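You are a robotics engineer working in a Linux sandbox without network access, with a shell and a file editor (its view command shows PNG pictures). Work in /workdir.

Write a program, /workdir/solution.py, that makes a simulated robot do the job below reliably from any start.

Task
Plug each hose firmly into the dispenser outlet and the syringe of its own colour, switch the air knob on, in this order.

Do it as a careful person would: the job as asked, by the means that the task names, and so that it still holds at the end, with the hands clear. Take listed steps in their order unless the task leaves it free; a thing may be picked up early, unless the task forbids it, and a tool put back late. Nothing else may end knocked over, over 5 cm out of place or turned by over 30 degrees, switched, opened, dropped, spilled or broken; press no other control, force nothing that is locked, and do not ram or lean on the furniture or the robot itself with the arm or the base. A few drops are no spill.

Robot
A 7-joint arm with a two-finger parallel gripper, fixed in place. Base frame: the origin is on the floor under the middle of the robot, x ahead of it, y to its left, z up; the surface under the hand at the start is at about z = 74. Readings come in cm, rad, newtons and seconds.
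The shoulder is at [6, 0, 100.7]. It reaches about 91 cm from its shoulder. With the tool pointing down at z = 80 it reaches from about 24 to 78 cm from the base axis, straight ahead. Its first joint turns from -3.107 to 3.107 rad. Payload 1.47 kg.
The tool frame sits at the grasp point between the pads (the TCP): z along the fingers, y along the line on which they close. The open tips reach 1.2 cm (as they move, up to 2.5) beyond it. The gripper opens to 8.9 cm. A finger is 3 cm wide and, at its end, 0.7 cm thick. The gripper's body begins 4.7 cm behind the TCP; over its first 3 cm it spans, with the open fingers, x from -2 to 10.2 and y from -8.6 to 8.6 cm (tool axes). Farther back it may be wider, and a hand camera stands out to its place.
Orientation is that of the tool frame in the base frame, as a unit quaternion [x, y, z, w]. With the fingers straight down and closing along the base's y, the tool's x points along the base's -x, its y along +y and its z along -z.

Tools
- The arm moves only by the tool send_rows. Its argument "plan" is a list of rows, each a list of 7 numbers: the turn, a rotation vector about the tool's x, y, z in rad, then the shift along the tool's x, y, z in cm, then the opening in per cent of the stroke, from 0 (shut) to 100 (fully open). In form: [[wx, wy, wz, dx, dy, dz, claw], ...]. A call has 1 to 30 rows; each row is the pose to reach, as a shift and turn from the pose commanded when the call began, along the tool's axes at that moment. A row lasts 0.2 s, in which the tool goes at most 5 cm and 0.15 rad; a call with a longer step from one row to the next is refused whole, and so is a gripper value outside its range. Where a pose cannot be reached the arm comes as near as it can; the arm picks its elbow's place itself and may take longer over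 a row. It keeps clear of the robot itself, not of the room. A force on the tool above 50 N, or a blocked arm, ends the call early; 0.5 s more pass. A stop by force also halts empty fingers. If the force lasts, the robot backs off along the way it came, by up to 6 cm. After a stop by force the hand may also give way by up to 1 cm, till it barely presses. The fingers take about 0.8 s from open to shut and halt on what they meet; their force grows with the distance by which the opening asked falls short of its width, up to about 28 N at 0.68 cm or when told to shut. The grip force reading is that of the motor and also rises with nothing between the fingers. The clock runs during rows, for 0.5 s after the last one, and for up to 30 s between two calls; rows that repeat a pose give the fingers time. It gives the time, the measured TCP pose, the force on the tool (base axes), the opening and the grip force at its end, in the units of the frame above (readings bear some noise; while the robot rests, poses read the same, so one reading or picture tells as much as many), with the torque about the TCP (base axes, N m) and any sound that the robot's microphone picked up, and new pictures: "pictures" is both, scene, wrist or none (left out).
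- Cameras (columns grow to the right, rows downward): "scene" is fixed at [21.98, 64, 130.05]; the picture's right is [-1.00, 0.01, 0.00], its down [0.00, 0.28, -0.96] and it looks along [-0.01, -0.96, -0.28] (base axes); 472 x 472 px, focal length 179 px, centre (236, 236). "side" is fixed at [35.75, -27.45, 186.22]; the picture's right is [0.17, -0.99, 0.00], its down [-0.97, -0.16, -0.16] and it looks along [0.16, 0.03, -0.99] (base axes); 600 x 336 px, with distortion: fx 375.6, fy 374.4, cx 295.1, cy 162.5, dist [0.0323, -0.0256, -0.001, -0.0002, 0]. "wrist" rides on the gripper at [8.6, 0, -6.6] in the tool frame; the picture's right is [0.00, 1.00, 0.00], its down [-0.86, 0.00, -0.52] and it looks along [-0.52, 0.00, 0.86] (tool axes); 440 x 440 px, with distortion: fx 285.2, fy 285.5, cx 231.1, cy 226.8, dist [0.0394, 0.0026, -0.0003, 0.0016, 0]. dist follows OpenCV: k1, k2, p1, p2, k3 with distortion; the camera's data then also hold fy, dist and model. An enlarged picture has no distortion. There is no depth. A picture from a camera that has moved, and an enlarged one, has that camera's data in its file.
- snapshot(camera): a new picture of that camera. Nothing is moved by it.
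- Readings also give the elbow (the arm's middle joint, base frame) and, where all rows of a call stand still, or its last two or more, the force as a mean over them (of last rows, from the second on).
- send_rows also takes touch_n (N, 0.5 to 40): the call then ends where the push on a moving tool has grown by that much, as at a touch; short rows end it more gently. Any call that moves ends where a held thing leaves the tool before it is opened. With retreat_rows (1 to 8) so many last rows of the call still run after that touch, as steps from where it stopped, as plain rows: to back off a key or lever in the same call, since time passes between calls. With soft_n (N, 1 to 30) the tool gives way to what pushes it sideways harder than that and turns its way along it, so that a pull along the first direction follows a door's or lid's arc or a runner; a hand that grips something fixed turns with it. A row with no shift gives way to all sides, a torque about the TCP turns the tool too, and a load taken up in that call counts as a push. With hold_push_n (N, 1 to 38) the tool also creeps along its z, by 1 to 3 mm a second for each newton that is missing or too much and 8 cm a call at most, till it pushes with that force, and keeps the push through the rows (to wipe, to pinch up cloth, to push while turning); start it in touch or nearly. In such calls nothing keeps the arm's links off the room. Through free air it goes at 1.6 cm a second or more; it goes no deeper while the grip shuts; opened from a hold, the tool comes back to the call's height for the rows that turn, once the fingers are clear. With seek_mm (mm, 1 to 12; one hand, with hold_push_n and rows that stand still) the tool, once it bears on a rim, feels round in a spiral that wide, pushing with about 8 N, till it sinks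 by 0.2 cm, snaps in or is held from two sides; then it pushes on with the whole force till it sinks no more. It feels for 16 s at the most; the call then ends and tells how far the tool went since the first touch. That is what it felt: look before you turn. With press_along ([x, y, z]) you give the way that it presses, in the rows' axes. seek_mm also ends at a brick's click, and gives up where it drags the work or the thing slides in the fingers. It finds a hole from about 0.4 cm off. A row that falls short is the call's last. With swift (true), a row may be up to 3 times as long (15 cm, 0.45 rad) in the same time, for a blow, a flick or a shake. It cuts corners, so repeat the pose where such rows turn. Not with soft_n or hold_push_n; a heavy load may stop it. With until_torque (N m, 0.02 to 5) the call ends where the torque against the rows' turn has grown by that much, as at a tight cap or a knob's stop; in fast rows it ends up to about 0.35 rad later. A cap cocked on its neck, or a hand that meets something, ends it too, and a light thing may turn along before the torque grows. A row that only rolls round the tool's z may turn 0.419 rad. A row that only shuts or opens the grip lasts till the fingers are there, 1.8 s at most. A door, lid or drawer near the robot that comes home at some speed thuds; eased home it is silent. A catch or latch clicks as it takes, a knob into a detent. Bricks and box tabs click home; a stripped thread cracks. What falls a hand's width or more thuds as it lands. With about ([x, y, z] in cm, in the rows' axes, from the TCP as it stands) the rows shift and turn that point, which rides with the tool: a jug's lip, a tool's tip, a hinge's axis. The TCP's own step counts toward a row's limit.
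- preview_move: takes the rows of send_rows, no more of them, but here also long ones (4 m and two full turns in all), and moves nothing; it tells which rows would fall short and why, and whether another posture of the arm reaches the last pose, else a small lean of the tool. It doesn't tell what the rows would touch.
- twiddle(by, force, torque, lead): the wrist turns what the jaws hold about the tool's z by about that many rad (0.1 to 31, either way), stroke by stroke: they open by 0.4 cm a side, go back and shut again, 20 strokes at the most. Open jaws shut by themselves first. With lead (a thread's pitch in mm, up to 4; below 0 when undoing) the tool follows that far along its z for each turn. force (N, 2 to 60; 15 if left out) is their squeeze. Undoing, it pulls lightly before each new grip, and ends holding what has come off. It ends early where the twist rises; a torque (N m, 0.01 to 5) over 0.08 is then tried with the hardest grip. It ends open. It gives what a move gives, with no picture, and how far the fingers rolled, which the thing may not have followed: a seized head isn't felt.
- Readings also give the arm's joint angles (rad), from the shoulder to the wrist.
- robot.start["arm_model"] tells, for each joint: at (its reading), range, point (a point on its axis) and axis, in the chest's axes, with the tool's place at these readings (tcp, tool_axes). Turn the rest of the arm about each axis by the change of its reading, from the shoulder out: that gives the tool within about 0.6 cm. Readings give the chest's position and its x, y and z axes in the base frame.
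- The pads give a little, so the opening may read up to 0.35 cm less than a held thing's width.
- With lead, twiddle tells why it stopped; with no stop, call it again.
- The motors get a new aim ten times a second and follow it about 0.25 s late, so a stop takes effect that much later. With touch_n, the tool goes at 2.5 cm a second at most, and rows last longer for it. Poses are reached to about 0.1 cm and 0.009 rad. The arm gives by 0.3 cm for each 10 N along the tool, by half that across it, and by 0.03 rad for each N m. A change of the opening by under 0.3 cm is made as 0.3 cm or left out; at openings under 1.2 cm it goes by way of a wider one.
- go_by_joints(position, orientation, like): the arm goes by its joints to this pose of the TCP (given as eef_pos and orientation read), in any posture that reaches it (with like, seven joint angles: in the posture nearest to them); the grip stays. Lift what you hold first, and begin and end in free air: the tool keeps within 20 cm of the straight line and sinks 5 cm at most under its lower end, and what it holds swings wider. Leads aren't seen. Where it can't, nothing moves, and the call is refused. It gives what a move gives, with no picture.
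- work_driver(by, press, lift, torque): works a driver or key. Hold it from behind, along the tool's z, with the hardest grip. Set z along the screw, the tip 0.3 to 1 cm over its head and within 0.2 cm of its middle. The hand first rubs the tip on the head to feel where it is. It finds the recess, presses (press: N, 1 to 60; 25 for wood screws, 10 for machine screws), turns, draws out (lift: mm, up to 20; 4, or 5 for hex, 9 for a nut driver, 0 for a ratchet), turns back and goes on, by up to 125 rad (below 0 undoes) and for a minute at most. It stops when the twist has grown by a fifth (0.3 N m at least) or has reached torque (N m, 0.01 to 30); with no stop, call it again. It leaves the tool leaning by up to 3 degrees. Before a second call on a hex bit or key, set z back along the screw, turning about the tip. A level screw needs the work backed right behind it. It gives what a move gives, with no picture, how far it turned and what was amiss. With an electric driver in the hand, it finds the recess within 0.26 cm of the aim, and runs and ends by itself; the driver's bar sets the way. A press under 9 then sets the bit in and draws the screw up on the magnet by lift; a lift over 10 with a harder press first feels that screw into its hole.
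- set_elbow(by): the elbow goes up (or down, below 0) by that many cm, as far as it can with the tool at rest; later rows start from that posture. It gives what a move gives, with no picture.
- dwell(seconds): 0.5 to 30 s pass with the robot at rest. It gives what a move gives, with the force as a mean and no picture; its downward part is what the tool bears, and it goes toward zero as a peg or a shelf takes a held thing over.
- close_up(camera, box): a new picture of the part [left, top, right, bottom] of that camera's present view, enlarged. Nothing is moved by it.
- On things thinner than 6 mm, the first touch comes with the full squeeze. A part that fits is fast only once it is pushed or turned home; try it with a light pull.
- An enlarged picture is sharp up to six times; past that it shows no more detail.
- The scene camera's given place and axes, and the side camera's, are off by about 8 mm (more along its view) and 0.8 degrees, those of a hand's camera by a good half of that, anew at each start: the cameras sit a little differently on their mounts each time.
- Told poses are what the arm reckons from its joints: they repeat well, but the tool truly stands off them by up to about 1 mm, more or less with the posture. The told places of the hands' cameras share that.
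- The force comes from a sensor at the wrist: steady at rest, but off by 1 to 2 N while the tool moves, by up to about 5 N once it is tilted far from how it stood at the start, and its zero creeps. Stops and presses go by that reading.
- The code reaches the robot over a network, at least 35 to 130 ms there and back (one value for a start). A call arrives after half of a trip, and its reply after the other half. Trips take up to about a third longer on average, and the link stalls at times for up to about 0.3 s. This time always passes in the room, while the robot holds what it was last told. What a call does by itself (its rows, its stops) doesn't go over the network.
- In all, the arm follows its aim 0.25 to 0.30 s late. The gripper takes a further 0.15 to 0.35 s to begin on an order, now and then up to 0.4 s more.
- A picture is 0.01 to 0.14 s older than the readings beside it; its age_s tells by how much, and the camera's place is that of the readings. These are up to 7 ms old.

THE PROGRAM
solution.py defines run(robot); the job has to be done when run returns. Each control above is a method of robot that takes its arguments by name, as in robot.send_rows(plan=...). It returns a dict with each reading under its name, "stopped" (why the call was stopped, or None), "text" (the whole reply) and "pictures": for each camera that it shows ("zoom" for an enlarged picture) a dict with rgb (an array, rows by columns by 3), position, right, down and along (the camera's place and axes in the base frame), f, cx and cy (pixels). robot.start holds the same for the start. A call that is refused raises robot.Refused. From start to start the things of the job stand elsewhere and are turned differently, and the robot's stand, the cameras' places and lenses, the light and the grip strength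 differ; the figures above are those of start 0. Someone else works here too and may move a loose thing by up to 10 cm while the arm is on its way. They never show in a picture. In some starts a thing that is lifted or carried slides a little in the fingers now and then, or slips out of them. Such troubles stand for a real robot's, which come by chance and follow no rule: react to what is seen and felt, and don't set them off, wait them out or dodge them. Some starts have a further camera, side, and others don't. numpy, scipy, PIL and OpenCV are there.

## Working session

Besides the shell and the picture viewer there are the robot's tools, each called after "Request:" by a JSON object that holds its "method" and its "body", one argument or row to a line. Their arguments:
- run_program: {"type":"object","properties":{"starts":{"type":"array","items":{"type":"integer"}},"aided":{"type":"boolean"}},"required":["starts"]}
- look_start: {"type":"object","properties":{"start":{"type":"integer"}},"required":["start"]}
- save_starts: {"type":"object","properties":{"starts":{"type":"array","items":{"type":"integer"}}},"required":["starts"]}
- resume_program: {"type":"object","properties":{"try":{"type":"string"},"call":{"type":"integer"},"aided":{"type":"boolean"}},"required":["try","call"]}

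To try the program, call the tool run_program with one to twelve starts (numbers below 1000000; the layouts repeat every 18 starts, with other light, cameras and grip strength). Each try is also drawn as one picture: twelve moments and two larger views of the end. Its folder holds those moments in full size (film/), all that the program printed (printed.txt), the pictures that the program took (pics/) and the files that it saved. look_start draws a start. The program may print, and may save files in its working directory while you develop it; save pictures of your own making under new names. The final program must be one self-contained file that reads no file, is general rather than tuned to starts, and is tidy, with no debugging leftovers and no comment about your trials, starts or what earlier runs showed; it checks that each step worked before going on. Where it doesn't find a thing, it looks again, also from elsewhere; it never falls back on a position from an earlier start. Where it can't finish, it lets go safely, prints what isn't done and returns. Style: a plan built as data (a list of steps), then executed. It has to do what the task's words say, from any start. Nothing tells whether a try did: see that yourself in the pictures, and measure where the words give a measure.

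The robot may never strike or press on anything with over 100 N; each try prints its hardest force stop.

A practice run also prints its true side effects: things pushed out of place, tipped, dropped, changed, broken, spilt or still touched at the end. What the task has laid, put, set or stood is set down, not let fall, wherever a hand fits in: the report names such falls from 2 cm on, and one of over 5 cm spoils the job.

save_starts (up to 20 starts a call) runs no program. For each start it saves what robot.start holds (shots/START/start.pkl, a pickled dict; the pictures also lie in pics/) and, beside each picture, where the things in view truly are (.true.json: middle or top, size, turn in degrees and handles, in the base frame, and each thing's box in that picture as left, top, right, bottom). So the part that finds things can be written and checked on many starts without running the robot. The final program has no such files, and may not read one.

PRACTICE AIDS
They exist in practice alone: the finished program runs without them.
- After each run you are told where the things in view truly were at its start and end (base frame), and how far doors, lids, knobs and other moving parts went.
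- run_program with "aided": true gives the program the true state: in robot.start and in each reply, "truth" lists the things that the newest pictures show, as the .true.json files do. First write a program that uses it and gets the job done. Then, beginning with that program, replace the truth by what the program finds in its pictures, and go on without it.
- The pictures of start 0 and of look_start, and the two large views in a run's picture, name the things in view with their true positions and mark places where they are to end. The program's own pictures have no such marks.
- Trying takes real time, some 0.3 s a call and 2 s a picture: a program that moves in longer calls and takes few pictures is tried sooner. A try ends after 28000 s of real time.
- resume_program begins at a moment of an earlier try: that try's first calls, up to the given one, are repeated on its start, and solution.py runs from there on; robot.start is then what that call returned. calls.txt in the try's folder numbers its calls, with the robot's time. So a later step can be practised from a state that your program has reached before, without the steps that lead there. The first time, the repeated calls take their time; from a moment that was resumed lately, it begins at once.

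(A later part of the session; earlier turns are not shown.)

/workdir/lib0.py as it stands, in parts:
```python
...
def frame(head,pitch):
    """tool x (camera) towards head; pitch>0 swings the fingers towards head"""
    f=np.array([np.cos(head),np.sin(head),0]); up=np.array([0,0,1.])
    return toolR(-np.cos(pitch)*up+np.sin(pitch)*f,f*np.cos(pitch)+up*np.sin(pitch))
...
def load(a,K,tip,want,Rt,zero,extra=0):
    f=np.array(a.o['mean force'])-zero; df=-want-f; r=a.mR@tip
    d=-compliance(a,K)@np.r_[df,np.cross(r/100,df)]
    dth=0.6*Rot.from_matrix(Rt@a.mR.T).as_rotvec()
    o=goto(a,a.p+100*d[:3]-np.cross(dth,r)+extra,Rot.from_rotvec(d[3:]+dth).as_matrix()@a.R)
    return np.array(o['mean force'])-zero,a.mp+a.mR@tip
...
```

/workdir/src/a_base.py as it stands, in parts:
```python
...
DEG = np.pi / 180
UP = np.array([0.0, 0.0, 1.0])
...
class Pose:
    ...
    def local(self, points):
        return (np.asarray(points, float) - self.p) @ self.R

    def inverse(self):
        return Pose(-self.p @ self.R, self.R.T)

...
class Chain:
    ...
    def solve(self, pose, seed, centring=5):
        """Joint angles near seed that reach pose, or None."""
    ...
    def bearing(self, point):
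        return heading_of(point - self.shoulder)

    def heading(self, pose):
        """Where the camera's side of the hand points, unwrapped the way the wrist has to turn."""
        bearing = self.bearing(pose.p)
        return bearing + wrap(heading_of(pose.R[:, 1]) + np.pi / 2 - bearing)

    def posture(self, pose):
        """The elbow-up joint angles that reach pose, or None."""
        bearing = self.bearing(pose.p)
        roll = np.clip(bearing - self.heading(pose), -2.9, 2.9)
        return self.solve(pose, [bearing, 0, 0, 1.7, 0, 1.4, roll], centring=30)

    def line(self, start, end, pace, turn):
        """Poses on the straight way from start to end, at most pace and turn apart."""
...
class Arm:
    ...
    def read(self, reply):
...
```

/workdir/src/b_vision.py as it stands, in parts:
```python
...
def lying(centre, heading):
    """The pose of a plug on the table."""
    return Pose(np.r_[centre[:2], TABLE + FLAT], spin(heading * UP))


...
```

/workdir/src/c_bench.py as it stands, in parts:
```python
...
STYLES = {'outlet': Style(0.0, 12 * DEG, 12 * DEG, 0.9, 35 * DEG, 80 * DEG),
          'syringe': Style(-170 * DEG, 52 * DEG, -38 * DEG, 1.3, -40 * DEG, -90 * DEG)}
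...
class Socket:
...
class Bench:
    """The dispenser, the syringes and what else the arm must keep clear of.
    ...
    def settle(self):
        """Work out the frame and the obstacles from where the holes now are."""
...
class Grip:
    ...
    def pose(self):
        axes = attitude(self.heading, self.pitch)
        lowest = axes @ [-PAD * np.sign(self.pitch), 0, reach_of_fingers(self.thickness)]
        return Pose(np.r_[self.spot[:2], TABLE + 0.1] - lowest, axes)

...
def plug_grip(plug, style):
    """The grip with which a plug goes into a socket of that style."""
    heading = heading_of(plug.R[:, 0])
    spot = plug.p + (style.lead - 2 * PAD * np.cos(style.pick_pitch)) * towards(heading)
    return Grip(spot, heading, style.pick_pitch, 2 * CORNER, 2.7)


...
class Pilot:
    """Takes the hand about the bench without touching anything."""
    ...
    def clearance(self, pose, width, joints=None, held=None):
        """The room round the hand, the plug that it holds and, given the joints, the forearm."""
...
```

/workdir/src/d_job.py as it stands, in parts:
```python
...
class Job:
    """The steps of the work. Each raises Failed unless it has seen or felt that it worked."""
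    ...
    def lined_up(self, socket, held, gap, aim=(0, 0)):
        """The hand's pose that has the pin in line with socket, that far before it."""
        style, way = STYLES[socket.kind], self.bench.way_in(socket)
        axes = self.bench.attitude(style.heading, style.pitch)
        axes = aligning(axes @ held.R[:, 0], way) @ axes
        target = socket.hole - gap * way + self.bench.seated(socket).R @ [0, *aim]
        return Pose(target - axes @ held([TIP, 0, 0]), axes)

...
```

```bash
cd /workdir && cat src/d_job.py
```

```text
# ---------------------------------------------------------------------------- the job

class Job:
    """The steps of the work. Each raises Failed unless it has seen or felt that it worked."""

    # Hand heading, hand pitch and distance of the views that measure the holes.
    OUTLET_VIEWS = [(140, -10, 30), (-140, -10, 30), (-170, -35, 23), (110, -5, 24), (-110, -5, 24)]
    SYRINGE_VIEWS = [(-170, -25, 20), (-90, 30, 24), (0, 31, 22), (0, 5, 30), (130, 0, 24)]
    # Camera places over the bench (x, y from the end's usual area, height) and hand pitches for finding plugs.
    SEARCH_VIEWS = [(-15, 0, 42, 31), (-6, -9, 38, 31), (-9, 14, 42, 31), (-22, 0, 36, 50), (-15, 0, 55, 31), (2, -5, 40, 15)]
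    # Aims across a socket, tried in turn while the pin lands on the rim.
    AIMS = [(0, 0), (0, 0), (0, 0.25), (0, -0.25), (0.25, 0), (-0.25, 0), (0, 0.45), (0, -0.45)]

    def __init__(self, robot):
        self.arm = Arm(robot)
        self.eye = Eye(self.arm)
        self.bench = self.pilot = None
        self.held = None        # the pose of the plug in the fingers, in the tool frame
        self.taken_at = None    # where the hand took it

    # -- finding the station

    def overview(self, bearing):
        arm = self.arm
        spot = arm.chain.shoulder * [1, 1, 0] + 52 * towards(bearing) + TABLE * UP
        pose = self.eye.aimed(spot, 55, attitude(bearing, 40 * DEG))
        posture = arm.chain.posture(pose)
        if posture is None:
            raise Failed('the arm cannot look over the bench')
        arm.swing(pose, posture)
        return self.eye.look()

    def find_station(self):
        """Look round for the dispenser's knob and the three syringes."""
        arm, views = self.arm, []
        arm.move(arm.pose + max(0.0, TABLE + 44 - arm.pose.p[2]) * UP)
        bearing = arm.chain.bearing(arm.pose.p)
        for turn in (0, 35, -35, 70, -60):
            views.append(self.overview(bearing + turn * DEG))
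            self.eye.balance(views[-1])
            knobs = find_knobs(views[-1])
            if knobs:
                bearing = arm.chain.bearing(views[-1].on_level(knobs[0][0], TABLE + 11))
                break
        views = views[-1:]
        for turn in (-12, -30, 6, 24, -45):
            views.append(self.overview(bearing + turn * DEG))
            if len(views) == 2:
                self.eye.balance(views[-1])
            knobs = triangulate([(view, knob) for view in views for knob, _ in find_knobs(view)])
            holes = {colour: [hole for hole in self.holes_in(views, colour) if knobs and hole[2] > knobs[0][2] - 2]
                     for colour in COLOURS}
            syringes = row_of_three(holes)
            note('station', turn, knobs[:1], syringes)  # DEV
            if syringes:
                self.bench = Bench(knobs[0], syringes, arm.chain.shoulder)
                self.pilot = Pilot(arm, self.bench)
                return
        raise Failed('the dispenser and the syringes were not found')

    @staticmethod
    def holes_in(views, colour):
        return triangulate([(view, pixel) for view in views for pixel in find_holes(view, colour)[:6]])

    def view_from(self, points, heading, pitch, distance, margin=3.0):
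        """A picture of points from that side, or None where the arm cannot get there."""
        pose = self.eye.aimed(np.reshape(points, (-1, 3)).mean(0), distance, self.bench.attitude(heading * DEG, pitch * DEG), above=0.15)
        if not self.pilot.admits(pose, self.arm.width, 2.0) or next(self.pilot.exits(pose, self.arm.width), None) is None:
            note('   no view', heading, pitch, distance)  # DEV
            return None
        self.pilot.go(pose)
        return self.eye.look(points, margin)

    def measure_holes(self):
        """Find the outlets, then fit the six holes and the camera's mount to views from all sides."""
        bench, views = self.bench, []
        panel = bench.frame([[bench.front, y, TABLE + 4.5] for y in (-10, 6)])
        for place in self.OUTLET_VIEWS:
            views += filter(None, [self.view_from(panel, *place)])
        outlets = row_of_three({colour: [hole for hole in self.holes_in(views, colour)
                                         if hole[2] < bench.knob[2] and np.linalg.norm(hole - bench.knob) < 20]
                                for colour in COLOURS})
        if outlets is None:
            raise Failed('the outlets were not found')
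        bench.sockets += [Socket('outlet', colour, hole) for colour, hole in outlets.items()]
        for place in self.SYRINGE_VIEWS:
            views += filter(None, [self.view_from([socket.hole for socket in bench.of('syringe')], *place)])
        found = {(view, colour): find_holes(view, colour) for view in views for colour in COLOURS}
        holes = np.array([socket.hole for socket in bench.sockets])
        for tolerance in (2.0, 0.15):
            sightings = []
            for view, (index, socket) in itertools.product(views, enumerate(bench.sockets)):
                facing = unit(holes[index] - view.camera.p) @ bench.way_in(socket)
                near = [pixel for pixel in found[view, socket.colour]
                        if np.linalg.norm(pixel - view.project(holes[index])) < tolerance * view.scale(holes[index])]
                sightings += [(view, index, pixel) for pixel in near[:1] if facing > 0.3]
            counts = np.bincount([index for _, index, _ in sightings], minlength=len(holes))
            if counts.min() < 2:
                raise Failed('not every hole could be measured')
            self.eye.mount, holes, misses = adjust(sightings, holes)
            note('adjust', counts, self.eye.mount[:3], self.eye.mount[3:] / DEG, 'miss', np.round([np.median(misses), misses.max()], 3))  # DEV
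        for socket, hole in zip(bench.sockets, holes):
            socket.hole = hole
        bench.settle()
        self.measure_knob()
        note('holes', bench.heading / DEG, bench.knob, '\n', bench.frame.local(holes).T)  # DEV
        pickle.dump((self.eye.mount, self.eye.gain, bench.knob, [(s.kind, s.colour, s.hole) for s in bench.sockets]), open('cal.pkl', 'wb'))  # DEV

    def measure_knob(self):
        """Place the knob's top exactly, from two sides."""
        sightings = []
        for place in ((0, 18, 22), (0, 44, 22), (50, 20, 24), (-50, 20, 24)):
            view = self.view_from(self.bench.knob, *place, margin=5.0)
            sightings += [(view, knob) for knob, _ in find_knobs(view)[:1]] if view else []
            found = triangulate(sightings)
            if found:
                self.bench.knob = found[0]
                self.bench.settle()
                return
        raise Failed('the knob could not be measured')

    # -- finding and freeing plugs

    def look_down(self, x, y, height, pitch=31):
        """A picture of the table from that place over the bench, or None where the arm cannot get there."""
        for back in (0, 5, 10):
            axes = self.bench.attitude(0, (pitch + back) * DEG)
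            pose = Pose(self.bench.frame([x - back, y, TABLE + height]) - axes @ self.eye.seat.p, axes)
            if self.pilot.admits(pose, STROKE, 2.0):
                self.pilot.go(pose)
                self.arm.open_to(STROKE)
                return self.bench.hide(self.eye.look())
        return None

    def locate(self, socket):
        """The loose plug that belongs into socket, and the view that shows it."""
        bench, partner = self.bench, self.bench.partner(socket)
        own, other = [np.mean([bench.frame.local(s.hole)[1] for s in bench.of(kind)]) for kind in (socket.kind, partner.kind)]
        side, spare = np.sign(own - other), None
        for x, y, height, pitch in self.SEARCH_VIEWS:
            view = self.look_down(x, own + 8 * side - y * side, height, pitch)
            plugs = find_plugs(view, socket.colour) if view else []
            plugs.sort(key=lambda plug: -side * bench.frame.local(plug.p)[1])
            if plugs:
                spare = plugs[0], view
                if partner.plugged or len(plugs) > 1 or side * (bench.frame.local(plugs[0].p)[1] - (own + other) / 2) > 0:
                    return spare
        if spare is None:
            raise Failed(f'no loose {socket.colour} plug is to be seen')
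        return spare

    def can_take(self, grip, view):
        pose = grip.pose()
        return (grip.unobstructed(view) and self.pilot.admits(pose, grip.opening, 0.25)
                and self.pilot.passable([pose, pose + 3 * UP, self.hover(pose)], grip.opening, 0.5))

    @staticmethod
    def hover(pose):
        return pose + 11 * unit(0.3 * UP - pose.R[:, 2])

    def in_front(self, plug):
        """Whether the plug lies where its hose cannot run behind the syringes."""
        local, columns = self.bench.frame.local(plug.p), np.array(self.bench.columns)
        return local[0] < self.bench.front - 3.5 or local[1] > columns[:, 1, 1].max() + 6

    def free(self, socket):
        """See to it that the plug for socket lies ready to be taken, and give its pose."""
        for _ in range(6):
            plug, view = self.locate(socket)
            ready = self.in_front(plug) and self.can_take(plug_grip(plug, STYLES[socket.kind]), view)
            note(self.arm.clock, 'free', socket.kind, socket.colour, self.bench.frame.local(plug.p), round((heading_of(plug.R[:, 0]) - self.bench.heading) / DEG), ready, plug_grip(plug, STYLES[socket.kind]).unobstructed(view))  # DEV
            if ready:
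                return plug
            try:
                self.shift_plug(socket, plug, view)
            except Mishap as mishap:
                note('   mishap', mishap)  # DEV
                self.let_go()
        raise Failed(f'the {socket.colour} plug could not be laid free')

    def shift_plug(self, socket, plug, view):
        """Draw a plug that lies awkwardly onto open table, by its body or by its hose."""
        bench, partner = self.bench, self.bench.partner(socket)
        hose = [(point, heading) for point, heading in find_hose(view, socket.colour)
                if not (partner.plugged and np.linalg.norm(point - partner.hole) < 13)]
        for grip in spare_grips(plug, hose):
            if self.can_take(grip, view):
                for end in self.resting_places(socket, plug, grip, view):
                    start = grip.pose()
                    under = max(0.0, bench.frame.local(grip.spot)[0] - bench.front + 6)
                    route = [start, start + 0.7 * UP, start + 0.7 * UP - under * bench.frame.R[:, 0], end + 2.5 * UP]
                    if self.pilot.passable(route, grip.opening, 0.5) and self.pilot.admits(end, grip.opening, 0.5):
                        note('   shift', bench.frame.local(grip.spot), round((grip.heading - bench.heading) / DEG), round(grip.pitch / DEG), grip.thickness, bench.frame.local(end.p) - bench.frame.local(start.p))  # DEV
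                        self.pilot.go(self.hover(start))
                        self.take(grip)
                        self.arm.move(*route[1:], pace=1.0, touch_n=9)
                        self.arm.slide(end + 0.1 * UP, pace=0.5, touch_n=3)
                        return self.let_go()
        raise Failed(f'the {socket.colour} hose cannot be reached')

    def resting_places(self, socket, plug, grip, view):
        """Where the hand may end when it shifts a plug with that grip, the best place first."""
        bench, style, partner = self.bench, STYLES[socket.kind], self.bench.partner(socket)
        start, spot = grip.pose(), bench.frame.local(grip.spot)
        by_hose, places = grip.thickness < 1, []
        reach = np.linalg.norm(grip.spot - plug.p)
        if reach > 7:
            away = bench.frame.R.T @ unit(grip.spot - plug.p)
            return [start + bench.frame.R @ [bench.front - depth - spot[0], pull * away[1], 0] for depth in (19, 15) for pull in (3, 0)]
        turn = 0.0 if by_hose else np.clip(wrap(bench.heading + style.rest_heading - heading_of(plug.R[:, 0])), -1.0, 1.0)
        for x, y in itertools.product(bench.front - np.arange(7, 20, 1.5), np.arange(-7.5, 8, 1.5)):
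            shift = bench.frame.R @ [x - spot[0], y, 0]
            motion = Pose(grip.spot + shift, spin(turn * UP)) * Pose(-grip.spot, np.eye(3))
            laid = motion * plug
            taut = partner.plugged and np.linalg.norm(laid.p - partner.hole) > max(42, np.linalg.norm(plug.p - partner.hole))
            if np.linalg.norm(shift) > 2.5 and not taut and bench.frame.local(laid.p)[0] < bench.front - 6.5:
                patch = laid([[a, b, -0.5] for a in np.arange(-3, 3.1, 0.25) for b in np.arange(-3.2, 3.3, 0.25)])
                others = np.any([view.mask(colour) for colour in COLOURS if colour != socket.colour], axis=0)
                crowding = view.sample(others, patch, outside=1).mean()
                trailing = max(0.0, shift @ plug.R[:, 0]) if by_hose else 0.0
                places.append((300 * crowding + 0.3 * np.linalg.norm(shift) + trailing, motion * start))
        return [end for _, end in sorted(places, key=lambda pair: pair[0])][:12]

    # -- taking and leaving

    def take(self, grip):
        """From the hover over a grip: come down, shut the fingers and check what they hold."""
        arm, pose = self.arm, grip.pose()
        arm.open_to(grip.opening)
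        arm.move(pose + 3 * UP)
        arm.slide(pose - (grip.thickness < 1) * 0.15 * UP, pace=0.45, touch_n=3)
        note('   down', arm.pose.p - pose.p, arm.force)  # DEV
        if arm.pose.p[2] > pose.p[2] + 0.3:
            raise Mishap('the fingers came down on something')
        if arm.stopped:
            arm.nudge(0.04 * UP)
        arm.open_to(0)
        self.taken_at = arm.pose
        note('   width', arm.width)  # DEV
        if not grip.thickness - 0.35 < arm.width < grip.thickness + 0.45:
            raise Mishap('the fingers did not get a clean hold')

    def let_go(self):
        """Open the fingers and lift them clear."""
        self.held = self.taken_at = None
        self.arm.open_to(3.2)
        self.arm.slide(self.arm.pose + 3 * UP, pace=1.0)

    def pick(self, socket):
        """Take the plug for socket off the table."""
        plug = self.free(socket)
        style = STYLES[socket.kind]
        self.pilot.go(self.hover(plug_grip(plug, style).pose()))
        view = self.bench.hide(self.eye.look(plug.p, margin=6.0))
        near = [pose for pose in find_plugs(view, socket.colour) if np.linalg.norm(pose.p - plug.p) < 2.5]
        if not near:
            raise Mishap('the plug is no longer where it was')
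        note('   relook', near[0].p - plug.p, near[0].R[:, 0] @ plug.R[:, 0], [(t['centre'], t['yaw']) for t in self.eye.truth or [] if t['name'] == socket.colour + ' hose plug'], near[0].p, heading_of(near[0].R[:, 0]) / DEG - 90)  # DEV
        plug = near[0]
        grip = plug_grip(plug, style)
        if not self.can_take(replace(grip, opening=grip.opening - 0.3), view):
            raise Mishap('the plug no longer lies free')
        self.take(grip)
        seen = self.arm.pose.inverse() * lying(plug.p, grip.heading)
        self.held = Pose(seen.p * [1, 0, 1], aligning(seen.R[:, 0], unit(seen.R[:, 0] * [1, 0, 1])) @ seen.R)
        self.inspect(socket.colour)  # DEV

    def put_back(self):
        """Lay a held plug down where it was taken, or free the empty hand."""
        arm = self.arm
        try:
            if self.held is not None and arm.width > 0.2:
                self.carry(self.taken_at + 3 * UP)
                arm.slide(self.taken_at, pace=0.5, touch_n=3)
        except Mishap as mishap:
            note('   put back:', mishap)  # DEV
        self.let_go()

    def carry(self, goal):
        """Bring the held plug to goal, by a way in front of the dispenser and the rack."""
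        arm, bench = self.arm, self.bench
        start = arm.pose + max(0.0, TABLE + 5.5 - arm.pose.p[2]) * UP
        low, high = sorted([start, goal], key=lambda pose: pose.p[2])
        for back, rise, share in itertools.product((6, 10), (3, 7), (None, 0.5, 0.15)):
            before = high + bench.frame.R @ [-back, 0, rise if high.p[2] < TABLE + 12 else rise - 3]
            route = [before]
            if share is not None:
                middle = arm.chain.line(low, before, 100, 0.1)
                middle = middle[int(share * len(middle))]
                route.insert(0, Pose(np.r_[before.p[:2], (low.p[2] + before.p[2]) / 2] - 3 * bench.frame.R[:, 0], middle.R))
            route = [start, *(route if low is start else route[::-1]), goal]
            if self.pilot.passable(route, arm.width, 1.2, self.held):
                note('   carry', back, rise, share)  # DEV
                arm.move(*route, pace=2.0, turn=0.08)
                return
        raise Mishap('there is no free way for the plug')

    def inspect(self, colour):
        """Measure how the plug sits in the fingers now."""
        arm = self.arm
        if arm.width < 1.3:
            raise Mishap('the plug has slipped out')
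        guess = arm.pose * self.held
        view = self.eye.look(guess(np.vstack([PLUG_BODY, PLUG_PIN])), margin=0.9)
        fingers = (view.image.max(2) < 0.55 * np.median(view.image.max(2)[:len(view.image) // 4])) & ~view.mask(colour)
        unknown = ndimage.binary_dilation(fingers, iterations=3)
        rolls = (0.0,) if arm.width > 1.64 else (0.5, 0.25, -0.25)
        pose, overlap = max((fit_plug(view, colour, guess * Pose(np.zeros(3), spin([roll, 0, 0])),
                                      np.array([0.4, 0.08, 0.15, 0.2, 0.07, 0.04]), unknown) for roll in rolls), key=lambda fit: fit[1])
        change = guess.inverse() * pose  # DEV
        note('   inspect', change.p, spin_of(change.R) / DEG, round(overlap, 3), arm.width, 'tip', change([TIP, 0, 0]) - [TIP, 0, 0])  # DEV
        pickle.dump((view.image.astype(np.float16), view.focal, view.centre, view.camera.p, view.camera.R, guess.p, guess.R, pose.p, pose.R, colour, arm.width, arm.pose.p, arm.pose.R), open(f'hand_{int(arm.clock):04d}.pkl', 'wb'))  # DEV
        if overlap < 0.88:
            raise Mishap('the plug does not sit as it should')
        return arm.pose.inverse() * pose

    # -- plugging in

    def lined_up(self, socket, held, gap, aim=(0, 0)):
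        """The hand's pose that has the pin in line with socket, that far before it."""
        style, way = STYLES[socket.kind], self.bench.way_in(socket)
        axes = self.bench.attitude(style.heading, style.pitch)
        axes = aligning(axes @ held.R[:, 0], way) @ axes
        target = socket.hole - gap * way + self.bench.seated(socket).R @ [0, *aim]
        return Pose(target - axes @ held([TIP, 0, 0]), axes)

    def bear(self, way, force, tip, axes, zero):
        """One step towards pushing tip with that force along way, with none across it and the hand at axes."""
        arm = self.arm
        lacking, lever = -force * way - (arm.force - zero), arm.pose.R @ tip
        give = -arm.chain.compliance(arm.joints) @ np.r_[lacking, np.cross(lever / 100, lacking)]
        righting = 0.6 * spin_of(axes @ arm.pose.R.T)
        arm.nudge(100 * give[:3] - np.cross(righting, lever), give[3:] + righting)
        note('     ', force, self.bench.frame.R.T @ (arm.force - zero), self.bench.frame.R.T @ (arm.pose(tip) - self.dbg), arm.width)  # DEV
        return arm.pose(tip)

    def push(self, way, tip, forces, travel, entering):
        """Feel forward, then push harder step by step.

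        Gives 'home' once the plug has snapped in and holds a light pull, 'rim' where the pin finds no
        hole and 'stiff' where the fingers slip or the forces run out. It ends with no load on the hand.
        """
        arm, outcome = self.arm, 'stiff'
        arm.nudge()
        zero, axes, aimed = arm.force, arm.pose.R, arm.pose(tip)
        arm.sounds = ''
        for _ in range(7):
            if (zero - arm.force) @ way > 1.8:
                break
            arm.nudge(0.17 * way)
        else:
            return 'rim'
        touch = arm.pose(tip)
        note('      touch', self.bench.frame.R.T @ (arm.force - zero), self.bench.frame.R.T @ (touch - self.dbg))  # DEV
        for force in forces:
            point = self.bear(way, force, tip, axes, zero)
            depth, astray = (point - touch) @ way, np.linalg.norm(np.cross(point - aimed, way))
            if 'snap' in arm.sounds:
                outcome = 'home'
            elif entering and (force == 14 and depth < 0.08 or force <= 14 and astray > 0.45):
                outcome = 'rim'
            if outcome != 'stiff' or depth > travel or astray > 0.6:
                break
        if outcome == 'home':
            self.bear(way, force - 3, tip, axes, zero)
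        point = self.bear(way, 3, tip, axes, zero)
        if outcome == 'home' and (point - self.bear(way, -5, tip, axes, zero)) @ way > 0.2:
            outcome = 'stiff'
        self.bear(way, 0, tip, axes, zero)
        return outcome

    def insert(self, socket):
        """Push the held plug into socket and let go of it."""
        arm, way = self.arm, self.bench.way_in(socket)
        self.dbg = socket.hole  # DEV
        self.carry(self.lined_up(socket, self.held, 2.5))
        for aim in self.AIMS:
            held = self.inspect(socket.colour)
            pose = self.lined_up(socket, held, 0.3, aim)
            if not self.pilot.admits(pose + 0.8 * way, arm.width, 0.0) or held.R[:, 0] @ self.held.R[:, 0] < np.cos(25 * DEG):
                raise Mishap('the plug has shifted too far in the fingers')
            arm.move(pose - 0.8 * way, pose, pace=0.8, turn=0.05)
            arm.nudge(pose.p - arm.pose.p)
            tip = held([TIP, 0, 0])
            outcome = self.push(way, tip, (5, 10, 14, 18, 22, 25, 28, 31, 34, 36), 0.85, entering=True)
            note(arm.clock, 'insert', socket.kind, socket.colour, aim, outcome)  # DEV
            if outcome != 'rim':
                break
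            arm.move(arm.pose - 2.5 * way, pace=0.5)
            self.held = held
        else:
            raise Mishap('the pin does not find the hole')
        axis = socket.hole + np.cross(way, np.cross(arm.pose(tip) - socket.hole, way))
        self.held = self.taken_at = None
        arm.open_to(3.2)
        if outcome == 'stiff':
            self.push_from_behind(socket, axis)
        socket.plugged = True
        self.withdraw()

    def push_from_behind(self, socket, hole):
        """With the open fingers beside a plug that is part way in: take its ferrule and push on its shoulder."""
        arm, style, way = self.arm, STYLES[socket.kind], self.bench.way_in(socket)
        axes = self.bench.attitude(style.heading, style.shoulder_pitch)
        corner = np.array([PAD, 0, reach_of_fingers(0.8)])
        pose = Pose(hole - (BODY + 0.65) * way - axes @ corner, axes)
        arm.move(arm.pose - 1.5 * way, pose, pace=0.8, turn=0.06)
        arm.nudge(pose.p - arm.pose.p)
        arm.open_to(0)
        note('   ferrule', arm.width)  # DEV
        outcome = 'rim'
        if 0.35 < arm.width < 1.2:
            outcome = self.push(way, arm.pose.local(hole), (8, 15, 22, 28, 32, 36, 39, 42, 44), 1.0, entering=False)
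        note(arm.clock, 'behind', socket.kind, socket.colour, outcome)  # DEV
        arm.open_to(3.2)

    def withdraw(self):
        """Back the open fingers away from a plug."""
        arm = self.arm
        arm.slide(arm.pose - 4 * arm.pose.R[:, 2], arm.pose + 10 * unit(0.4 * UP - arm.pose.R[:, 2]), pace=1.5)

    def gap_at(self, socket):
        """How far the plug in socket stands off its face, or None where no plug is seen there."""
        bench, seated = self.bench, self.bench.seated(socket)
        places = {'outlet': ((0, 31, 24), (30, 38, 24), (-30, 38, 24)),
                  'syringe': ((-170, -38, 20), (-150, -38, 20), (-178, -30, 24))}
        gaps = []
        for place in places[socket.kind]:
            view = self.view_from(seated.p, *place)
            if view:
                view.hidden |= view.outline(seated(corners((0.7, -2.4, -2.2), (4.0, 2.4, 2.2))))
                pose, overlap = max((fit_plug(view, socket.colour, seated.varied(np.array([-0.15, 0, 0, roll, 0, 0])),
                                              np.array([0.4, 0.08, 0.08, 0.3, 0.04, 0.04])) for roll in (0, 0.5)), key=lambda fit: fit[1])
                note('   gap', socket.kind, socket.colour, seated.local(pose.p), round(overlap, 2))  # DEV
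                pickle.dump((view.image.astype(np.float16), view.focal, view.centre, view.camera.p, view.camera.R, seated.p, seated.R, pose.p, pose.R, socket.colour, 0), open(f'gap_{int(self.arm.clock):04d}.pkl', 'wb'))  # DEV
                if overlap > 0.7:
                    gaps.append(-seated.local(pose.p)[0])
                    if gaps[-1] < 0.2:
                        break
        return min(gaps, default=None)

    def plug_in(self, socket):
        """Bring a plug of its colour home in socket."""
        for _ in range(6):
            try:
                self.pick(socket)
                self.insert(socket)
                return
            except Mishap as mishap:
                note(self.arm.clock, 'MISHAP', mishap)  # DEV
                self.put_back()
        raise Failed('the plug would not go in')

    def check_plugs(self):
        for socket in self.bench.sockets:
            self.gap_at(socket)

    # -- the air

    def pointer(self):
        """The heading of the white mark on the knob."""
        knob = self.bench.knob
        for place in ((0, 31, 22), (30, 31, 26), (-30, 25, 26)):
            view = self.view_from(knob, *place)
            if view:
                angles = np.arange(0, 360, 2) * DEG
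                spokes = np.array([[knob + radius * towards(angle) for radius in np.arange(0.5, 1.25, 0.1)] for angle in angles])
                light = view.sample(view.image.min(2), spokes).reshape(len(angles), -1).mean(1)
                mark = np.maximum(light - (light.max() + np.median(light)) / 2, 0)
                if light.max() > 1.6 * np.median(light):
                    return heading_of([mark @ np.cos(angles), mark @ np.sin(angles)])
        raise Failed('the mark on the knob is not to be seen')

    def switch_on(self):
        """Turn the knob a quarter turn clockwise, from OFF to ON."""
        arm, bench = self.arm, self.bench
        if not all(socket.plugged for socket in bench.sockets):
            raise Failed('the air stays off while a hose is loose')
        off = self.pointer()
        left = 90 * DEG
        for _ in range(4):
            pose = Pose(bench.knob + (reach_of_fingers(3.0) - 1.3) * UP, bench.attitude(left / 2, 0))
            self.pilot.go(pose + 5 * UP)
            arm.open_to(5.0)
            arm.move(pose, pace=0.5, touch_n=4)
            arm.open_to(0)
            note('   knob width', arm.width, arm.force)  # DEV
            arm.slide(Pose(arm.pose.p, spin(-(left + 4 * DEG) * UP) @ arm.pose.R), turn=0.06, until_torque=0.6)
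            note('   turned', arm.reply['ft_torque'], arm.force, arm.stopped)  # DEV
            arm.open_to(5.0)
            arm.move(arm.pose + 5 * UP, pace=1.5)
            left = 90 * DEG - wrap(off - self.pointer())
            note('   left', left / DEG, (off - bench.heading) / DEG)  # DEV
            if left < 4 * DEG:
                return
        raise Failed('the knob does not reach ON')

    def stand_clear(self):
        self.pilot.go(self.pilot.hub() + 8 * UP)


def run(robot):
    job = Job(robot)
    job.find_station()
    job.measure_holes()
    order = lambda kind, sign: sorted(job.bench.of(kind), key=lambda s: sign * job.bench.frame.local(s.hole)[1])
    for socket in order('syringe', -1):
        job.free(socket)
    for socket in order('outlet', 1) + order('syringe', -1):
        job.plug_in(socket)
    job.check_plugs()
    job.switch_on()
    job.stand_clear()
```

```bash
cd /workdir && wc -l runs/013_start0/log.txt && sed -n 1,330p runs/013_start0/log.txt | cut -c1-200; ls runs/013_start0
```

```text
201 runs/013_start0/log.txt
station -12 [array([ 69.87, -11.45,  84.77])] None
station -30 [array([ 69.87, -11.45,  84.77])] {'red': array([ 65.07, -38.84,  88.98]), 'yellow': array([ 65.14, -45.37,  88.98]), 'green': array([ 65.  , -32.31,  89.  ])}
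   no view 0 5 30
   no view 130 0 24
adjust [3 3 3 3 3 3] [-0.27  0.27  0.4 ] [-0.03 -0.28  0.56] miss [0.01 0.04]
adjust [3 3 3 3 3 3] [-0.27  0.27  0.4 ] [-0.03 -0.28  0.56] miss [0.01 0.04]
holes -0.17561224987550292 [ 69.6  -11.02  84.65] 
 [[ -4.52  -4.52  -4.52  -4.62  -4.62  -4.62]
 [-27.42 -33.94 -20.89   3.41  -2.4   -8.22]
 [ 88.49  88.47  88.51  78.6   78.59  78.57]]
    blob green [ 60.31 -58.66  74.77] -82 overlap 0.93 [0.52 0.  ]
56.4 free syringe green [ -9.14 -47.66  74.77] -82 False True
   shift [ -9.17 -47.46  74.77] -82 25 1.732 [-2.47 -1.5   0.  ]
   down [ 0.   -0.01  0.01] [-0.5  0.3 -0.3]
   width 1.67
    blob green [ 57.76 -60.02  74.77] -90 overlap 0.88 [0.53 0.  ]
82.0 free syringe green [-11.69 -49.04  74.77] -90 False True
   shift [-11.69 -48.84  74.77] -90 25 1.732 [-2.91 -0.    0.  ]
   via hub
   down [ 0.11 -0.03 -0.01] [-0.9  0.4  0.6]
   width 1.67
    blob green [ 54.82 -59.98  74.79] -91 overlap 0.99 [0.52 0.  ]
111.6 free syringe green [-14.64 -49.    74.79] -91 True True
    blob red [ 53.32 -37.84  74.75] -87 overlap 0.93 [0.42 0.  ]
112.6 free syringe red [-16.2  -26.87  74.75] -86 True True
    blob yellow [ 43.69 -41.74  74.74] -92 overlap 0.92 [0.4 0. ]
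113.5 free syringe yellow [-25.82 -30.8   74.74] -92 True True
    blob green [ 53.93 -10.95  74.77] 95 overlap 0.95 [0.51 0.  ]
116.2 free outlet green [-15.67   0.03  74.77] 95 True True
    blob green [ 54.   -11.02  74.73] 95 overlap 0.97 [0.38 0.  ]
   relook [ 0.07 -0.07 -0.03] 0.9955806606277566 [([54.0, -11.0, 74.7], 5.0), ([54.9, -60.0, 74.7], 179.0)] [ 54.   -11.02  74.73] 4.87289180302254
   down [0.02 0.01 0.  ] [-0.5 -0.1  0.3]
   width 1.73
   inspect [ 0.22 -0.01  0.65] [-0.52  4.18  0.37] 0.992 1.73 tip [ 0.22 -0.    0.48]
   carry 6 3 None
   inspect [-0.09 -0.01  0.16] [-1.29  0.38  2.58] 0.965 1.73 tip [-0.09  0.09  0.14]
      touch [-4.42  1.15  2.19] [ 0.15 -0.04 -0.02]
      5 [-3.95 -0.11  0.16] [ 0.15 -0.04 -0.01] 1.57
      10 [-8.59 -0.07 -1.59] [ 0.27 -0.01  0.01] 1.57
      14 [-12.42  -0.94  -0.26] [ 0.31 -0.02  0.  ] 1.57
      18 [-15.28  -0.16  -1.25] [ 0.36 -0.03  0.02] 1.57
      22 [-20.2   -0.13  -1.44] [ 0.42 -0.01  0.02] 1.57
      25 [-24.22  -0.02  -0.12] [ 0.44 -0.01  0.03] 1.57
      28 [-25.81   0.2   -0.84] [ 0.46 -0.01  0.03] 1.57
      31 [-30.78  -0.54  -0.05] [ 0.51 -0.01  0.04] 1.57
      34 [-31.82  -0.34  -0.65] [0.59 0.   0.08] 1.57
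      36 [-32.74  -1.34  -1.88] [ 0.71 -0.    0.11] 1.51
      3 [-8.86  1.74  3.88] [ 0.71 -0.01  0.11] 1.51
      0 [-1.72  0.29  1.6 ] [ 0.71 -0.01  0.12] 1.51
157.1 insert outlet green (0, 0) stiff
   ferrule 0.35
163.3 behind outlet green rim
    blob yellow [45.39  6.69 74.72] 87 overlap 0.91 [0.42 0.  ]
171.3 free outlet yellow [-24.27  17.64  74.72] 87 True True
    blob yellow [45.44  6.49 74.68] 88 overlap 0.97 [0.37 0.  ]
   relook [ 0.05 -0.2  -0.04] 0.9784382258286597 [([45.4, 6.5, 74.7], -2.0), ([43.7, -41.9, 74.7], 178.0)] [45.44  6.49 74.68] -2.4431447178069874
   down [-0.03  0.01 -0.06] [-0.4 -0.1  0.1]
   width 1.67
   inspect [-0.02  0.01  0.15] [0.54 0.81 0.36] 0.997 1.67 tip [-0.02  0.02  0.12]
   carry 6 3 None
   inspect [-0.14 -0.03 -0.01] [-1.82 -0.7   1.22] 0.975 1.73 tip [-0.14  0.02  0.02]
      touch [-2.26  0.19  1.77] [ 0.01 -0.04 -0.04]
      5 [-4.13  0.36 -0.21] [ 0.05 -0.04 -0.03] 1.73
      10 [-7.27 -0.67 -1.57] [ 0.16 -0.04 -0.04] 1.67
      14 [-11.2    0.04  -0.83] [ 0.22 -0.03 -0.01] 1.67
      18 [-14.47  -0.85  -1.75] [ 0.32 -0.02 -0.04] 1.67
      22 [-19.71  -0.26  -2.08] [ 0.41 -0.03 -0.02] 1.67
      25 [-22.84   0.06  -0.81] [ 0.46 -0.03 -0.02] 1.67
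   ! 203.3 None ['heard: snap']
      28 [-22.54  -0.72  -2.46] [ 0.88 -0.03 -0.01] 1.67
      25 [-20.32  -1.06  -2.61] [ 0.88 -0.04 -0.02] 1.67
      3 [-6.97  0.56  1.36] [ 0.88 -0.03 -0.02] 1.67
      -5 [5.76 0.6  1.66] [ 0.88 -0.03 -0.03] 1.67
      0 [ 1.37 -0.01 -1.36] [ 0.87 -0.03 -0.02] 1.67
208.6 insert outlet yellow (0, 0) home
    blob red [49.94 10.46 74.74] 94 overlap 0.93 [0.49 0.  ]
216.8 free outlet red [-19.73  21.42  74.74] 94 True True
    blob red [49.96 10.31 74.73] 94 overlap 0.97 [0.38 0.  ]
   relook [ 0.02 -0.15 -0.01] 0.9979805287321477 [([50.0, 10.3, 74.7], 4.0), ([53.2, -38.1, 74.7], -163.0)] [49.96 10.31 74.73] 3.6452820575816958
   down [-0.01  0.04  0.07] [-0.4  0.  -0.2]
   width 1.67
   inspect [ 0.1  -0.01  0.43] [ 1.36  2.34 -0.39] 0.994 1.67 tip [ 0.1  -0.02  0.34]
   carry 6 3 None
   inspect [-0.09 -0.03  0.17] [-1.95  0.52  2.41] 0.966 1.73 tip [-0.09  0.07  0.15]
      touch [-1.9   0.14  0.98] [-0.   -0.01  0.05]
      5 [-4.09  0.29 -0.66] [ 0.05 -0.01  0.05] 1.73
      10 [-7.4  -0.37 -0.55] [ 0.18 -0.    0.07] 1.73
      14 [-11.14  -0.22  -1.09] [0.33 0.   0.06] 1.73
      18 [-15.38  -0.13  -2.01] [0.37 0.   0.07] 1.73
      22 [-19.6   -0.12  -0.93] [ 0.44 -0.02  0.04] 1.67
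      25 [-22.79  -0.41  -1.09] [ 0.48 -0.    0.04] 1.67
   ! 249.2 None ['heard: snap']
      28 [-18.28  -0.28  -3.86] [0.89 0.01 0.11] 1.67
      25 [-24.74  -0.36  -1.07] [0.89 0.   0.1 ] 1.67
      3 [-5.85 -0.65  1.98] [ 0.89 -0.    0.1 ] 1.73
      -5 [3.71 0.71 0.78] [ 0.89 -0.01  0.11] 1.73
      0 [ 2.51 -0.12 -0.43] [ 0.89 -0.01  0.09] 1.73
254.2 insert outlet red (0, 0) home
    blob green [ 54.81 -59.95  74.8 ] -93 overlap 0.9 [0.55 0.  ]
263.0 free syringe green [-14.64 -48.97  74.8 ] -93 True True
   via hub
    blob green [ 54.88 -59.9   74.81] -93 overlap 0.98 [0.38 0.  ]
   relook [0.07 0.05 0.01] 0.997690093814247 [([63.3, -19.2, 78.4], -88.0), ([54.9, -60.0, 74.7], 177.0)] [ 54.88 -59.9   74.81] -183.10334696094117
   down [0.06 0.02 0.03] [-0.7  0.1 -0.5]
   width 1.67
   inspect [-0.33 -0.12  1.3 ] [-2.35  0.35  0.82] 0.949 1.67 tip [-0.33 -0.08  1.28]
   carry 6 3 0.5
   inspect [-0.   -0.11  0.19] [-1.72 -1.11  4.68] 0.914 1.67 tip [-0.01  0.08  0.23]
      touch [-0.55  0.26  2.74] [ 0.09 -0.06 -0.01]
      5 [-0.6  -0.29  4.21] [ 0.02 -0.09 -0.1 ] 1.73
      10 [ 1.33 -0.38  8.21] [-0.   -0.09 -0.24] 1.73
      14 [-0.63  0.27 13.18] [-0.01 -0.1  -0.36] 1.73
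      18 [ 0.13 -0.42 17.11] [-0.   -0.1  -0.41] 1.73
      22 [ 0.4  -0.51 20.58] [-0.   -0.1  -0.49] 1.67
      25 [ 0.82 -0.21 24.32] [-0.01 -0.11 -0.54] 1.67
   ! 299.8 None ['heard: snap']
      28 [ 3.02 -1.61 23.35] [-0.09 -0.13 -0.91] 1.67
      25 [ 0.82 -0.04 24.83] [-0.08 -0.12 -0.91] 1.67
      3 [-0.86  0.9   3.98] [-0.09 -0.13 -0.91] 1.67
      -5 [-2.79  1.11 -6.84] [-0.09 -0.11 -0.88] 1.67
      0 [-1.   -0.53  1.18] [-0.09 -0.12 -0.88] 1.67
305.4 insert syringe green (0, 0) home
    blob red [ 53.14 -38.16  74.75] -62 overlap 0.94 [0.4 0. ]
314.6 free syringe red [-16.38 -27.19  74.75] -62 True True
    blob red [ 53.18 -38.28  74.76] -62 overlap 0.99 [0.37 0.  ]
   relook [ 0.03 -0.12  0.01] 0.9995147581619747 [([63.7, -7.6, 78.5], -93.0), ([53.2, -38.3, 74.7], -152.0)] [ 53.18 -38.28  74.76] -152.13005204051922
   down [ 0.07  0.06 -0.02] [-0.9  0.  -0.5]
   width 1.67
   inspect [-0.51 -0.09  1.79] [-2.71  1.28  2.99] 0.964 1.67 tip [-0.51  0.03  1.74]
   carry 6 3 None
   inspect [-0.08 -0.13  0.25] [-2.34 -1.06  3.02] 0.892 1.67 tip [-0.08 -0.01  0.28]
      touch [-1.06  0.78  2.87] [-0.02 -0.09  0.  ]
      5 [ 0.36 -0.65  4.42] [-0.04 -0.08 -0.07] 1.67
      10 [ 1.09 -0.25  8.33] [-0.01 -0.08 -0.17] 1.67
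      14 [-0.44  0.15 11.92] [-0.03 -0.05 -0.31] 1.67
      18 [ 0.17 -0.49 17.9 ] [-0.03 -0.06 -0.37] 1.67
      22 [ 0.11 -0.84 21.13] [-0.04 -0.04 -0.38] 1.67
      25 [ 0.53 -0.24 24.19] [-0.02 -0.06 -0.42] 1.67
   ! 351.6 None ['heard: snap']
      28 [ 0.14  0.24 23.55] [-0.19 -0.06 -0.87] 1.67
      25 [-0.4   0.66 25.52] [-0.19 -0.06 -0.87] 1.67
      3 [-0.97  0.25  3.99] [-0.19 -0.05 -0.87] 1.67
      -5 [-1.05  0.96 -9.31] [-0.2  -0.05 -0.88] 1.67
      0 [-0.65  0.23  1.38] [-0.19 -0.05 -0.87] 1.67
357.2 insert syringe red (0, 0) home
   via hub
    blob yellow [ 43.62 -41.89  74.73] -71 overlap 0.94 [0.34 0.  ]
367.6 free syringe yellow [-25.89 -30.95  74.73] -71 True True
    blob yellow [ 43.68 -42.12  74.69] -71 overlap 0.99 [0.37 0.  ]
   relook [ 0.06 -0.23 -0.04] 0.9986760179765891 [([63.7, -13.4, 78.5], -91.0), ([43.7, -42.1, 74.7], -161.0)] [ 43.68 -42.12  74.69] -161.19373811277802
   down [ 0.01 -0.    0.06] [-0.8  0.1 -0.5]
   width 1.67
   inspect [-0.39 -0.08  1.16] [-2.68  0.7   1.39] 0.944 1.67 tip [-0.39 -0.03  1.13]
380.6 MISHAP there is no free way for the plug
   carry 6 3 None
    blob yellow [ 43.61 -41.98  74.73] -70 overlap 0.95 [0.36 0.  ]
396.0 free syringe yellow [-25.89 -31.03  74.73] -70 True True
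    blob yellow [ 43.62 -42.17  74.7 ] -70 overlap 0.99 [0.37 0.  ]
   relook [ 0.01 -0.19 -0.03] 0.9993362477239327 [([63.7, -13.4, 78.5], -91.0), ([43.6, -42.1, 74.7], -160.0)] [ 43.62 -42.17  74.7 ] -159.77451348071094
   down [0.11 0.06 0.07] [-0.7  0.2 -0.3]
   width 1.67
   inspect [-0.47 -0.09  1.48] [-2.61  1.35 -1.03] 0.96 1.67 tip [-0.47 -0.13  1.43]
408.8 MISHAP there is no free way for the plug
   carry 6 3 None
    blob yellow [ 43.58 -41.97  74.73] -69 overlap 0.95 [0.36 0.  ]
424.2 free syringe yellow [-25.93 -31.02  74.73] -69 True True
    blob yellow [ 43.65 -42.18  74.7 ] -69 overlap 0.99 [0.37 0.  ]
   relook [ 0.07 -0.22 -0.03] 0.999925848920868 [([63.7, -13.5, 78.5], -91.0), ([43.6, -42.1, 74.7], -158.0)] [ 43.65 -42.18  74.7 ] -158.52661777542443
   down [0.02 0.01 0.02] [-0.8 -0.1  0. ]
   width 1.67
   inspect [-0.47 -0.07  1.46] [-2.38  1.09  0.7 ] 0.955 1.67 tip [-0.48 -0.04  1.42]
437.0 MISHAP there is no free way for the plug
   carry 6 3 None
    blob yellow [ 43.61 -42.01  74.73] -68 overlap 0.94 [0.36 0.  ]
452.5 free syringe yellow [-25.9  -31.07  74.73] -68 True True
    blob yellow [ 43.66 -42.2   74.68] -67 overlap 0.99 [0.37 0.  ]
   relook [ 0.05 -0.19 -0.05] 0.9998255899111287 [([63.7, -13.5, 78.5], -90.0), ([43.6, -42.2, 74.7], -157.0)] [ 43.66 -42.2   74.68] -157.42129631239712
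   down [0.04 0.11 0.04] [-0.5 -0.1 -0.2]
   width 1.67
   inspect [-0.38 -0.1   1.13] [-2.38  0.21  2.13] 0.948 1.67 tip [-0.38 -0.02  1.12]
465.1 MISHAP there is no free way for the plug
   carry 6 3 None
   via hub
    blob yellow [ 43.62 -42.06  74.73] -66 overlap 0.96 [0.36 0.  ]
481.2 free syringe yellow [-25.89 -31.11  74.73] -66 True True
    blob yellow [ 43.69 -42.23  74.68] -66 overlap 0.99 [0.37 0.  ]
   relook [ 0.07 -0.17 -0.05] 0.9984821847698082 [([63.7, -13.5, 78.5], -90.0), ([43.7, -42.2, 74.7], -156.0)] [ 43.69 -42.23  74.68] -156.40592132565706
   down [-0.01 -0.07  0.11] [-0.8  0.1 -0.6]
   width 1.67
   inspect [-0.52 -0.12  1.65] [-2.54  1.18  1.7 ] 0.956 1.67 tip [-0.52 -0.05  1.6 ]
493.5 MISHAP there is no free way for the plug
   carry 6 3 None
    blob yellow [ 43.48 -42.13  74.73] -66 overlap 0.96 [0.37 0.  ]
509.0 free syringe yellow [-26.02 -31.18  74.73] -65 True True
    blob yellow [ 43.53 -42.29  74.67] -65 overlap 0.99 [0.37 0.  ]
   relook [ 0.04 -0.16 -0.06] 0.999085380467389 [([63.7, -13.5, 78.5], -90.0), ([43.5, -42.3, 74.7], -155.0)] [ 43.53 -42.29  74.67] -155.33505473228416
   down [-0.05  0.   -0.  ] [-1.   0.3 -0.1]
   width 1.67
   inspect [-0.4  -0.1   1.27] [-2.61  0.73  2.12] 0.956 1.67 tip [-0.4  -0.01  1.24]
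521.0 MISHAP there is no free way for the plug
   carry 6 3 None
cal.pkl
calls.txt
film
film.png
hand_0128.pkl
hand_0134.pkl
hand_0181.pkl
hand_0188.pkl
hand_0227.pkl
hand_0234.pkl
hand_0276.pkl
hand_0284.pkl
hand_0327.pkl
hand_0336.pkl
hand_0380.pkl
hand_0408.pkl
hand_0437.pkl
hand_0465.pkl
hand_0493.pkl
hand_0521.pkl
log.txt
pics
printed.txt
solution.py
```

```bash
cd /workdir && cat build.py off2.py && cat > offp.py <<'EOF'
import pickle, types
exec(open('src/a_base.py').read()); exec(open('src/b_vision.py').read()); exec(open('src/c_bench.py').read()); exec(open('src/d_job.py').read())
def note(*a): pass
class FakeRobot:
    class Refused(Exception): pass
    def __init__(s,n): s.start=pickle.load(open(f'shots/{n}/start.pkl','rb'))
def mkjob(n,cal):
    job=Job(FakeRobot(n))
    mount,gain,knob,socks=pickle.load(open(cal,'rb'))
    job.bench=Bench(knob,{c:h for k,c,h in socks if k=='syringe'},job.arm.chain.shoulder)
    job.bench.sockets+=[Socket(k,c,h) for k,c,h in socks if k=='outlet']
    job.bench.settle(); job.pilot=Pilot(job.arm,job.bench); job.eye.mount=mount; job.eye.gain=gain
    return job
EOF
cat > t15.py <<'EOF'
exec(open('offp.py').read())
job=mkjob(0,'runs/013_start0/cal.pkl'); b=job.bench; P=job.pilot; ch=job.arm.chain
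for s in b.sockets: s.plugged = not (s.kind=='syringe' and s.colour=='yellow')
s=[s for s in b.sockets if not s.plugged][0]
plug=lying(np.array([43.68,-42.12,0]),-71*DEG)
g=plug_grip(plug,STYLES['syringe']); pose=g.pose()
held=pose.inverse()*plug
goal=job.lined_up(s,held,2.5)
print('goal',b.frame.local(goal.p),ch.heading(goal)/DEG,ch.bearing(goal.p)/DEG,ch.posture(goal),P.clearance(goal,1.67,ch.posture(goal),held))
print('start',ch.heading(pose)/DEG,ch.bearing(pose.p)/DEG,ch.posture(pose))
start=pose+3*UP
before=goal+b.frame.R@[-6,0,0]
j=ch.posture(start)
for a,c in ((start,before),(before,goal)):
  for p in ch.line(a,c,2,0.15):
    j2=ch.solve(p,j,centring=2)
    print(b.frame.local(p.p),round(ch.heading(p)/DEG),j2,round(P.clearance(p,1.67,None,held),2),None if j2 is None else round(P.clearance(p,1.67,j2,held),2))
    if j2 is not None: j=j2
print(ch.limits.T)
EOF
python t15.py
```

```text
import sys,re
s=''.join(open(f'src/{n}.py').read() for n in ('a_base','b_vision','c_bench','d_job'))
if len(sys.argv)>1 and sys.argv[1]=='final':
    s=''.join(l for l in s.splitlines(True) if not l.rstrip().endswith('# DEV'))
    s=s.replace('except Mishap as mishap:','except Mishap:')
elif len(sys.argv)>1: s+=open(sys.argv[1]).read()
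compile(s,'solution.py','exec'); open('solution.py','w').write(s)
import json,glob,os,sys,pickle
exec(open('src/a_base.py').read()); exec(open('src/b_vision.py').read())
def note(*a): print(*a)
L=pickle.load(open('layouts.pkl','rb'))
def pic(f):
    c=json.load(open(f[:-4]+'.json')); c['rgb']=cv2.imread(f)[:,:,::-1]; return c
def frameof(s):
    l=L[s%18]; a=np.radians(l['yaw']); T=Pose(np.array([l['knob'][0],l['knob'][1],0.]),spin(a*UP)); return a,T
def gainof(p):
    med=np.median(p['rgb'][:260].reshape(-1,3),0); return med.mean()/med
def draw(view,pose,out=None,im=None):
    im=np.ascontiguousarray(np.clip(view.image,0,255).astype(np.uint8)[:,:,::-1]) if im is None else im
    for pts,c in ((PLUG_BODY,(255,0,255)),(prism(BODY/2,TIP,0.27),(255,255,0))):
        h=cv2.convexHull(np.int32(view.project(pose(pts))*16)); cv2.polylines(im,[h],True,c,1,cv2.LINE_AA,4)
    if out: cv2.imwrite(out,im)
    return im
goal [ -6.56 -34.3   94.81] -170.17561224987548 -38.51258168208921 [-0.88  0.67  0.11  1.33  0.64  0.85  1.81] 2.5
start -71.00000000000001 -47.543164367061216 [-0.84  0.46  0.09  2.22 -2.32  0.56  2.68]
[-25.49 -29.96  80.76] -77 [-0.8   0.38  0.04  2.19 -1.88  0.44  2.33] 6.79 6.79
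[-24.63 -30.25  81.69] -83 [-0.77  0.38  0.03  2.14 -1.49  0.45  2.05] 8.42 8.42
[-23.76 -30.54  82.63] -90 [-0.77  0.39  0.05  2.08 -1.14  0.51  1.81] 8.29 8.29
[-22.9  -30.83  83.57] -96 [-0.77  0.41  0.07  2.   -0.86  0.6   1.65] 6.88 6.88
[-22.04 -31.12  84.51] -102 [-0.77  0.44  0.08  1.89 -0.64  0.71  1.55] 5.44 5.44
[-21.18 -31.41  85.44] -108 [-0.77  0.48  0.08  1.78 -0.46  0.82  1.49] 4.1 4.1
[-20.32 -31.7   86.38] -114 [-0.77  0.52  0.07  1.66 -0.31  0.92  1.47] 2.93 2.93
[-19.45 -31.99  87.32] -121 [-0.79  0.56  0.06  1.55 -0.18  1.01  1.47] 1.97 1.97
[-18.59 -32.28  88.25] -127 [-0.8   0.6   0.06  1.46 -0.06  1.08  1.49] 1.24 1.24
[-17.73 -32.57  89.19] -133 [-0.83  0.62  0.06  1.39  0.04  1.13  1.52] 0.85 0.85
[-16.87 -32.86  90.13] -139 [-0.86  0.64  0.06  1.35  0.15  1.15  1.56] 0.84 0.84
[-16.01 -33.14  91.06] -145 [-0.88  0.64  0.07  1.34  0.25  1.14  1.61] 1.22 1.22
[-15.15 -33.43  92.  ] -152 [-0.91  0.62  0.08  1.36  0.35  1.1   1.64] 1.73 1.73
[-14.28 -33.72  92.94] -158 [-0.94  0.6   0.09  1.41  0.46  1.03  1.67] 1.57 1.57
[-13.42 -34.01  93.87] -164 [-0.96  0.56  0.11  1.48  0.57  0.94  1.69] 1.8 1.8
[-12.56 -34.3   94.81] -170 [-0.98  0.53  0.14  1.55  0.69  0.83  1.68] 2.36 2.36
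[-10.56 -34.3   94.81] -170 [-0.94  0.57  0.13  1.48  0.68  0.83  1.72] 2.36 2.36
[ -8.56 -34.3   94.81] -170 [-0.91  0.62  0.12  1.41  0.66  0.84  1.76] 2.52 2.52
[ -6.56 -34.3   94.81] -170 [-0.88  0.67  0.12  1.33  0.64  0.85  1.81] 2.5 2.5
[[-3.01 -1.98 -3.01 -0.01 -3.01 -1.62 -3.01]
 [ 3.01  2.02  3.01  3.12  3.01  3.07  3.01]]
```

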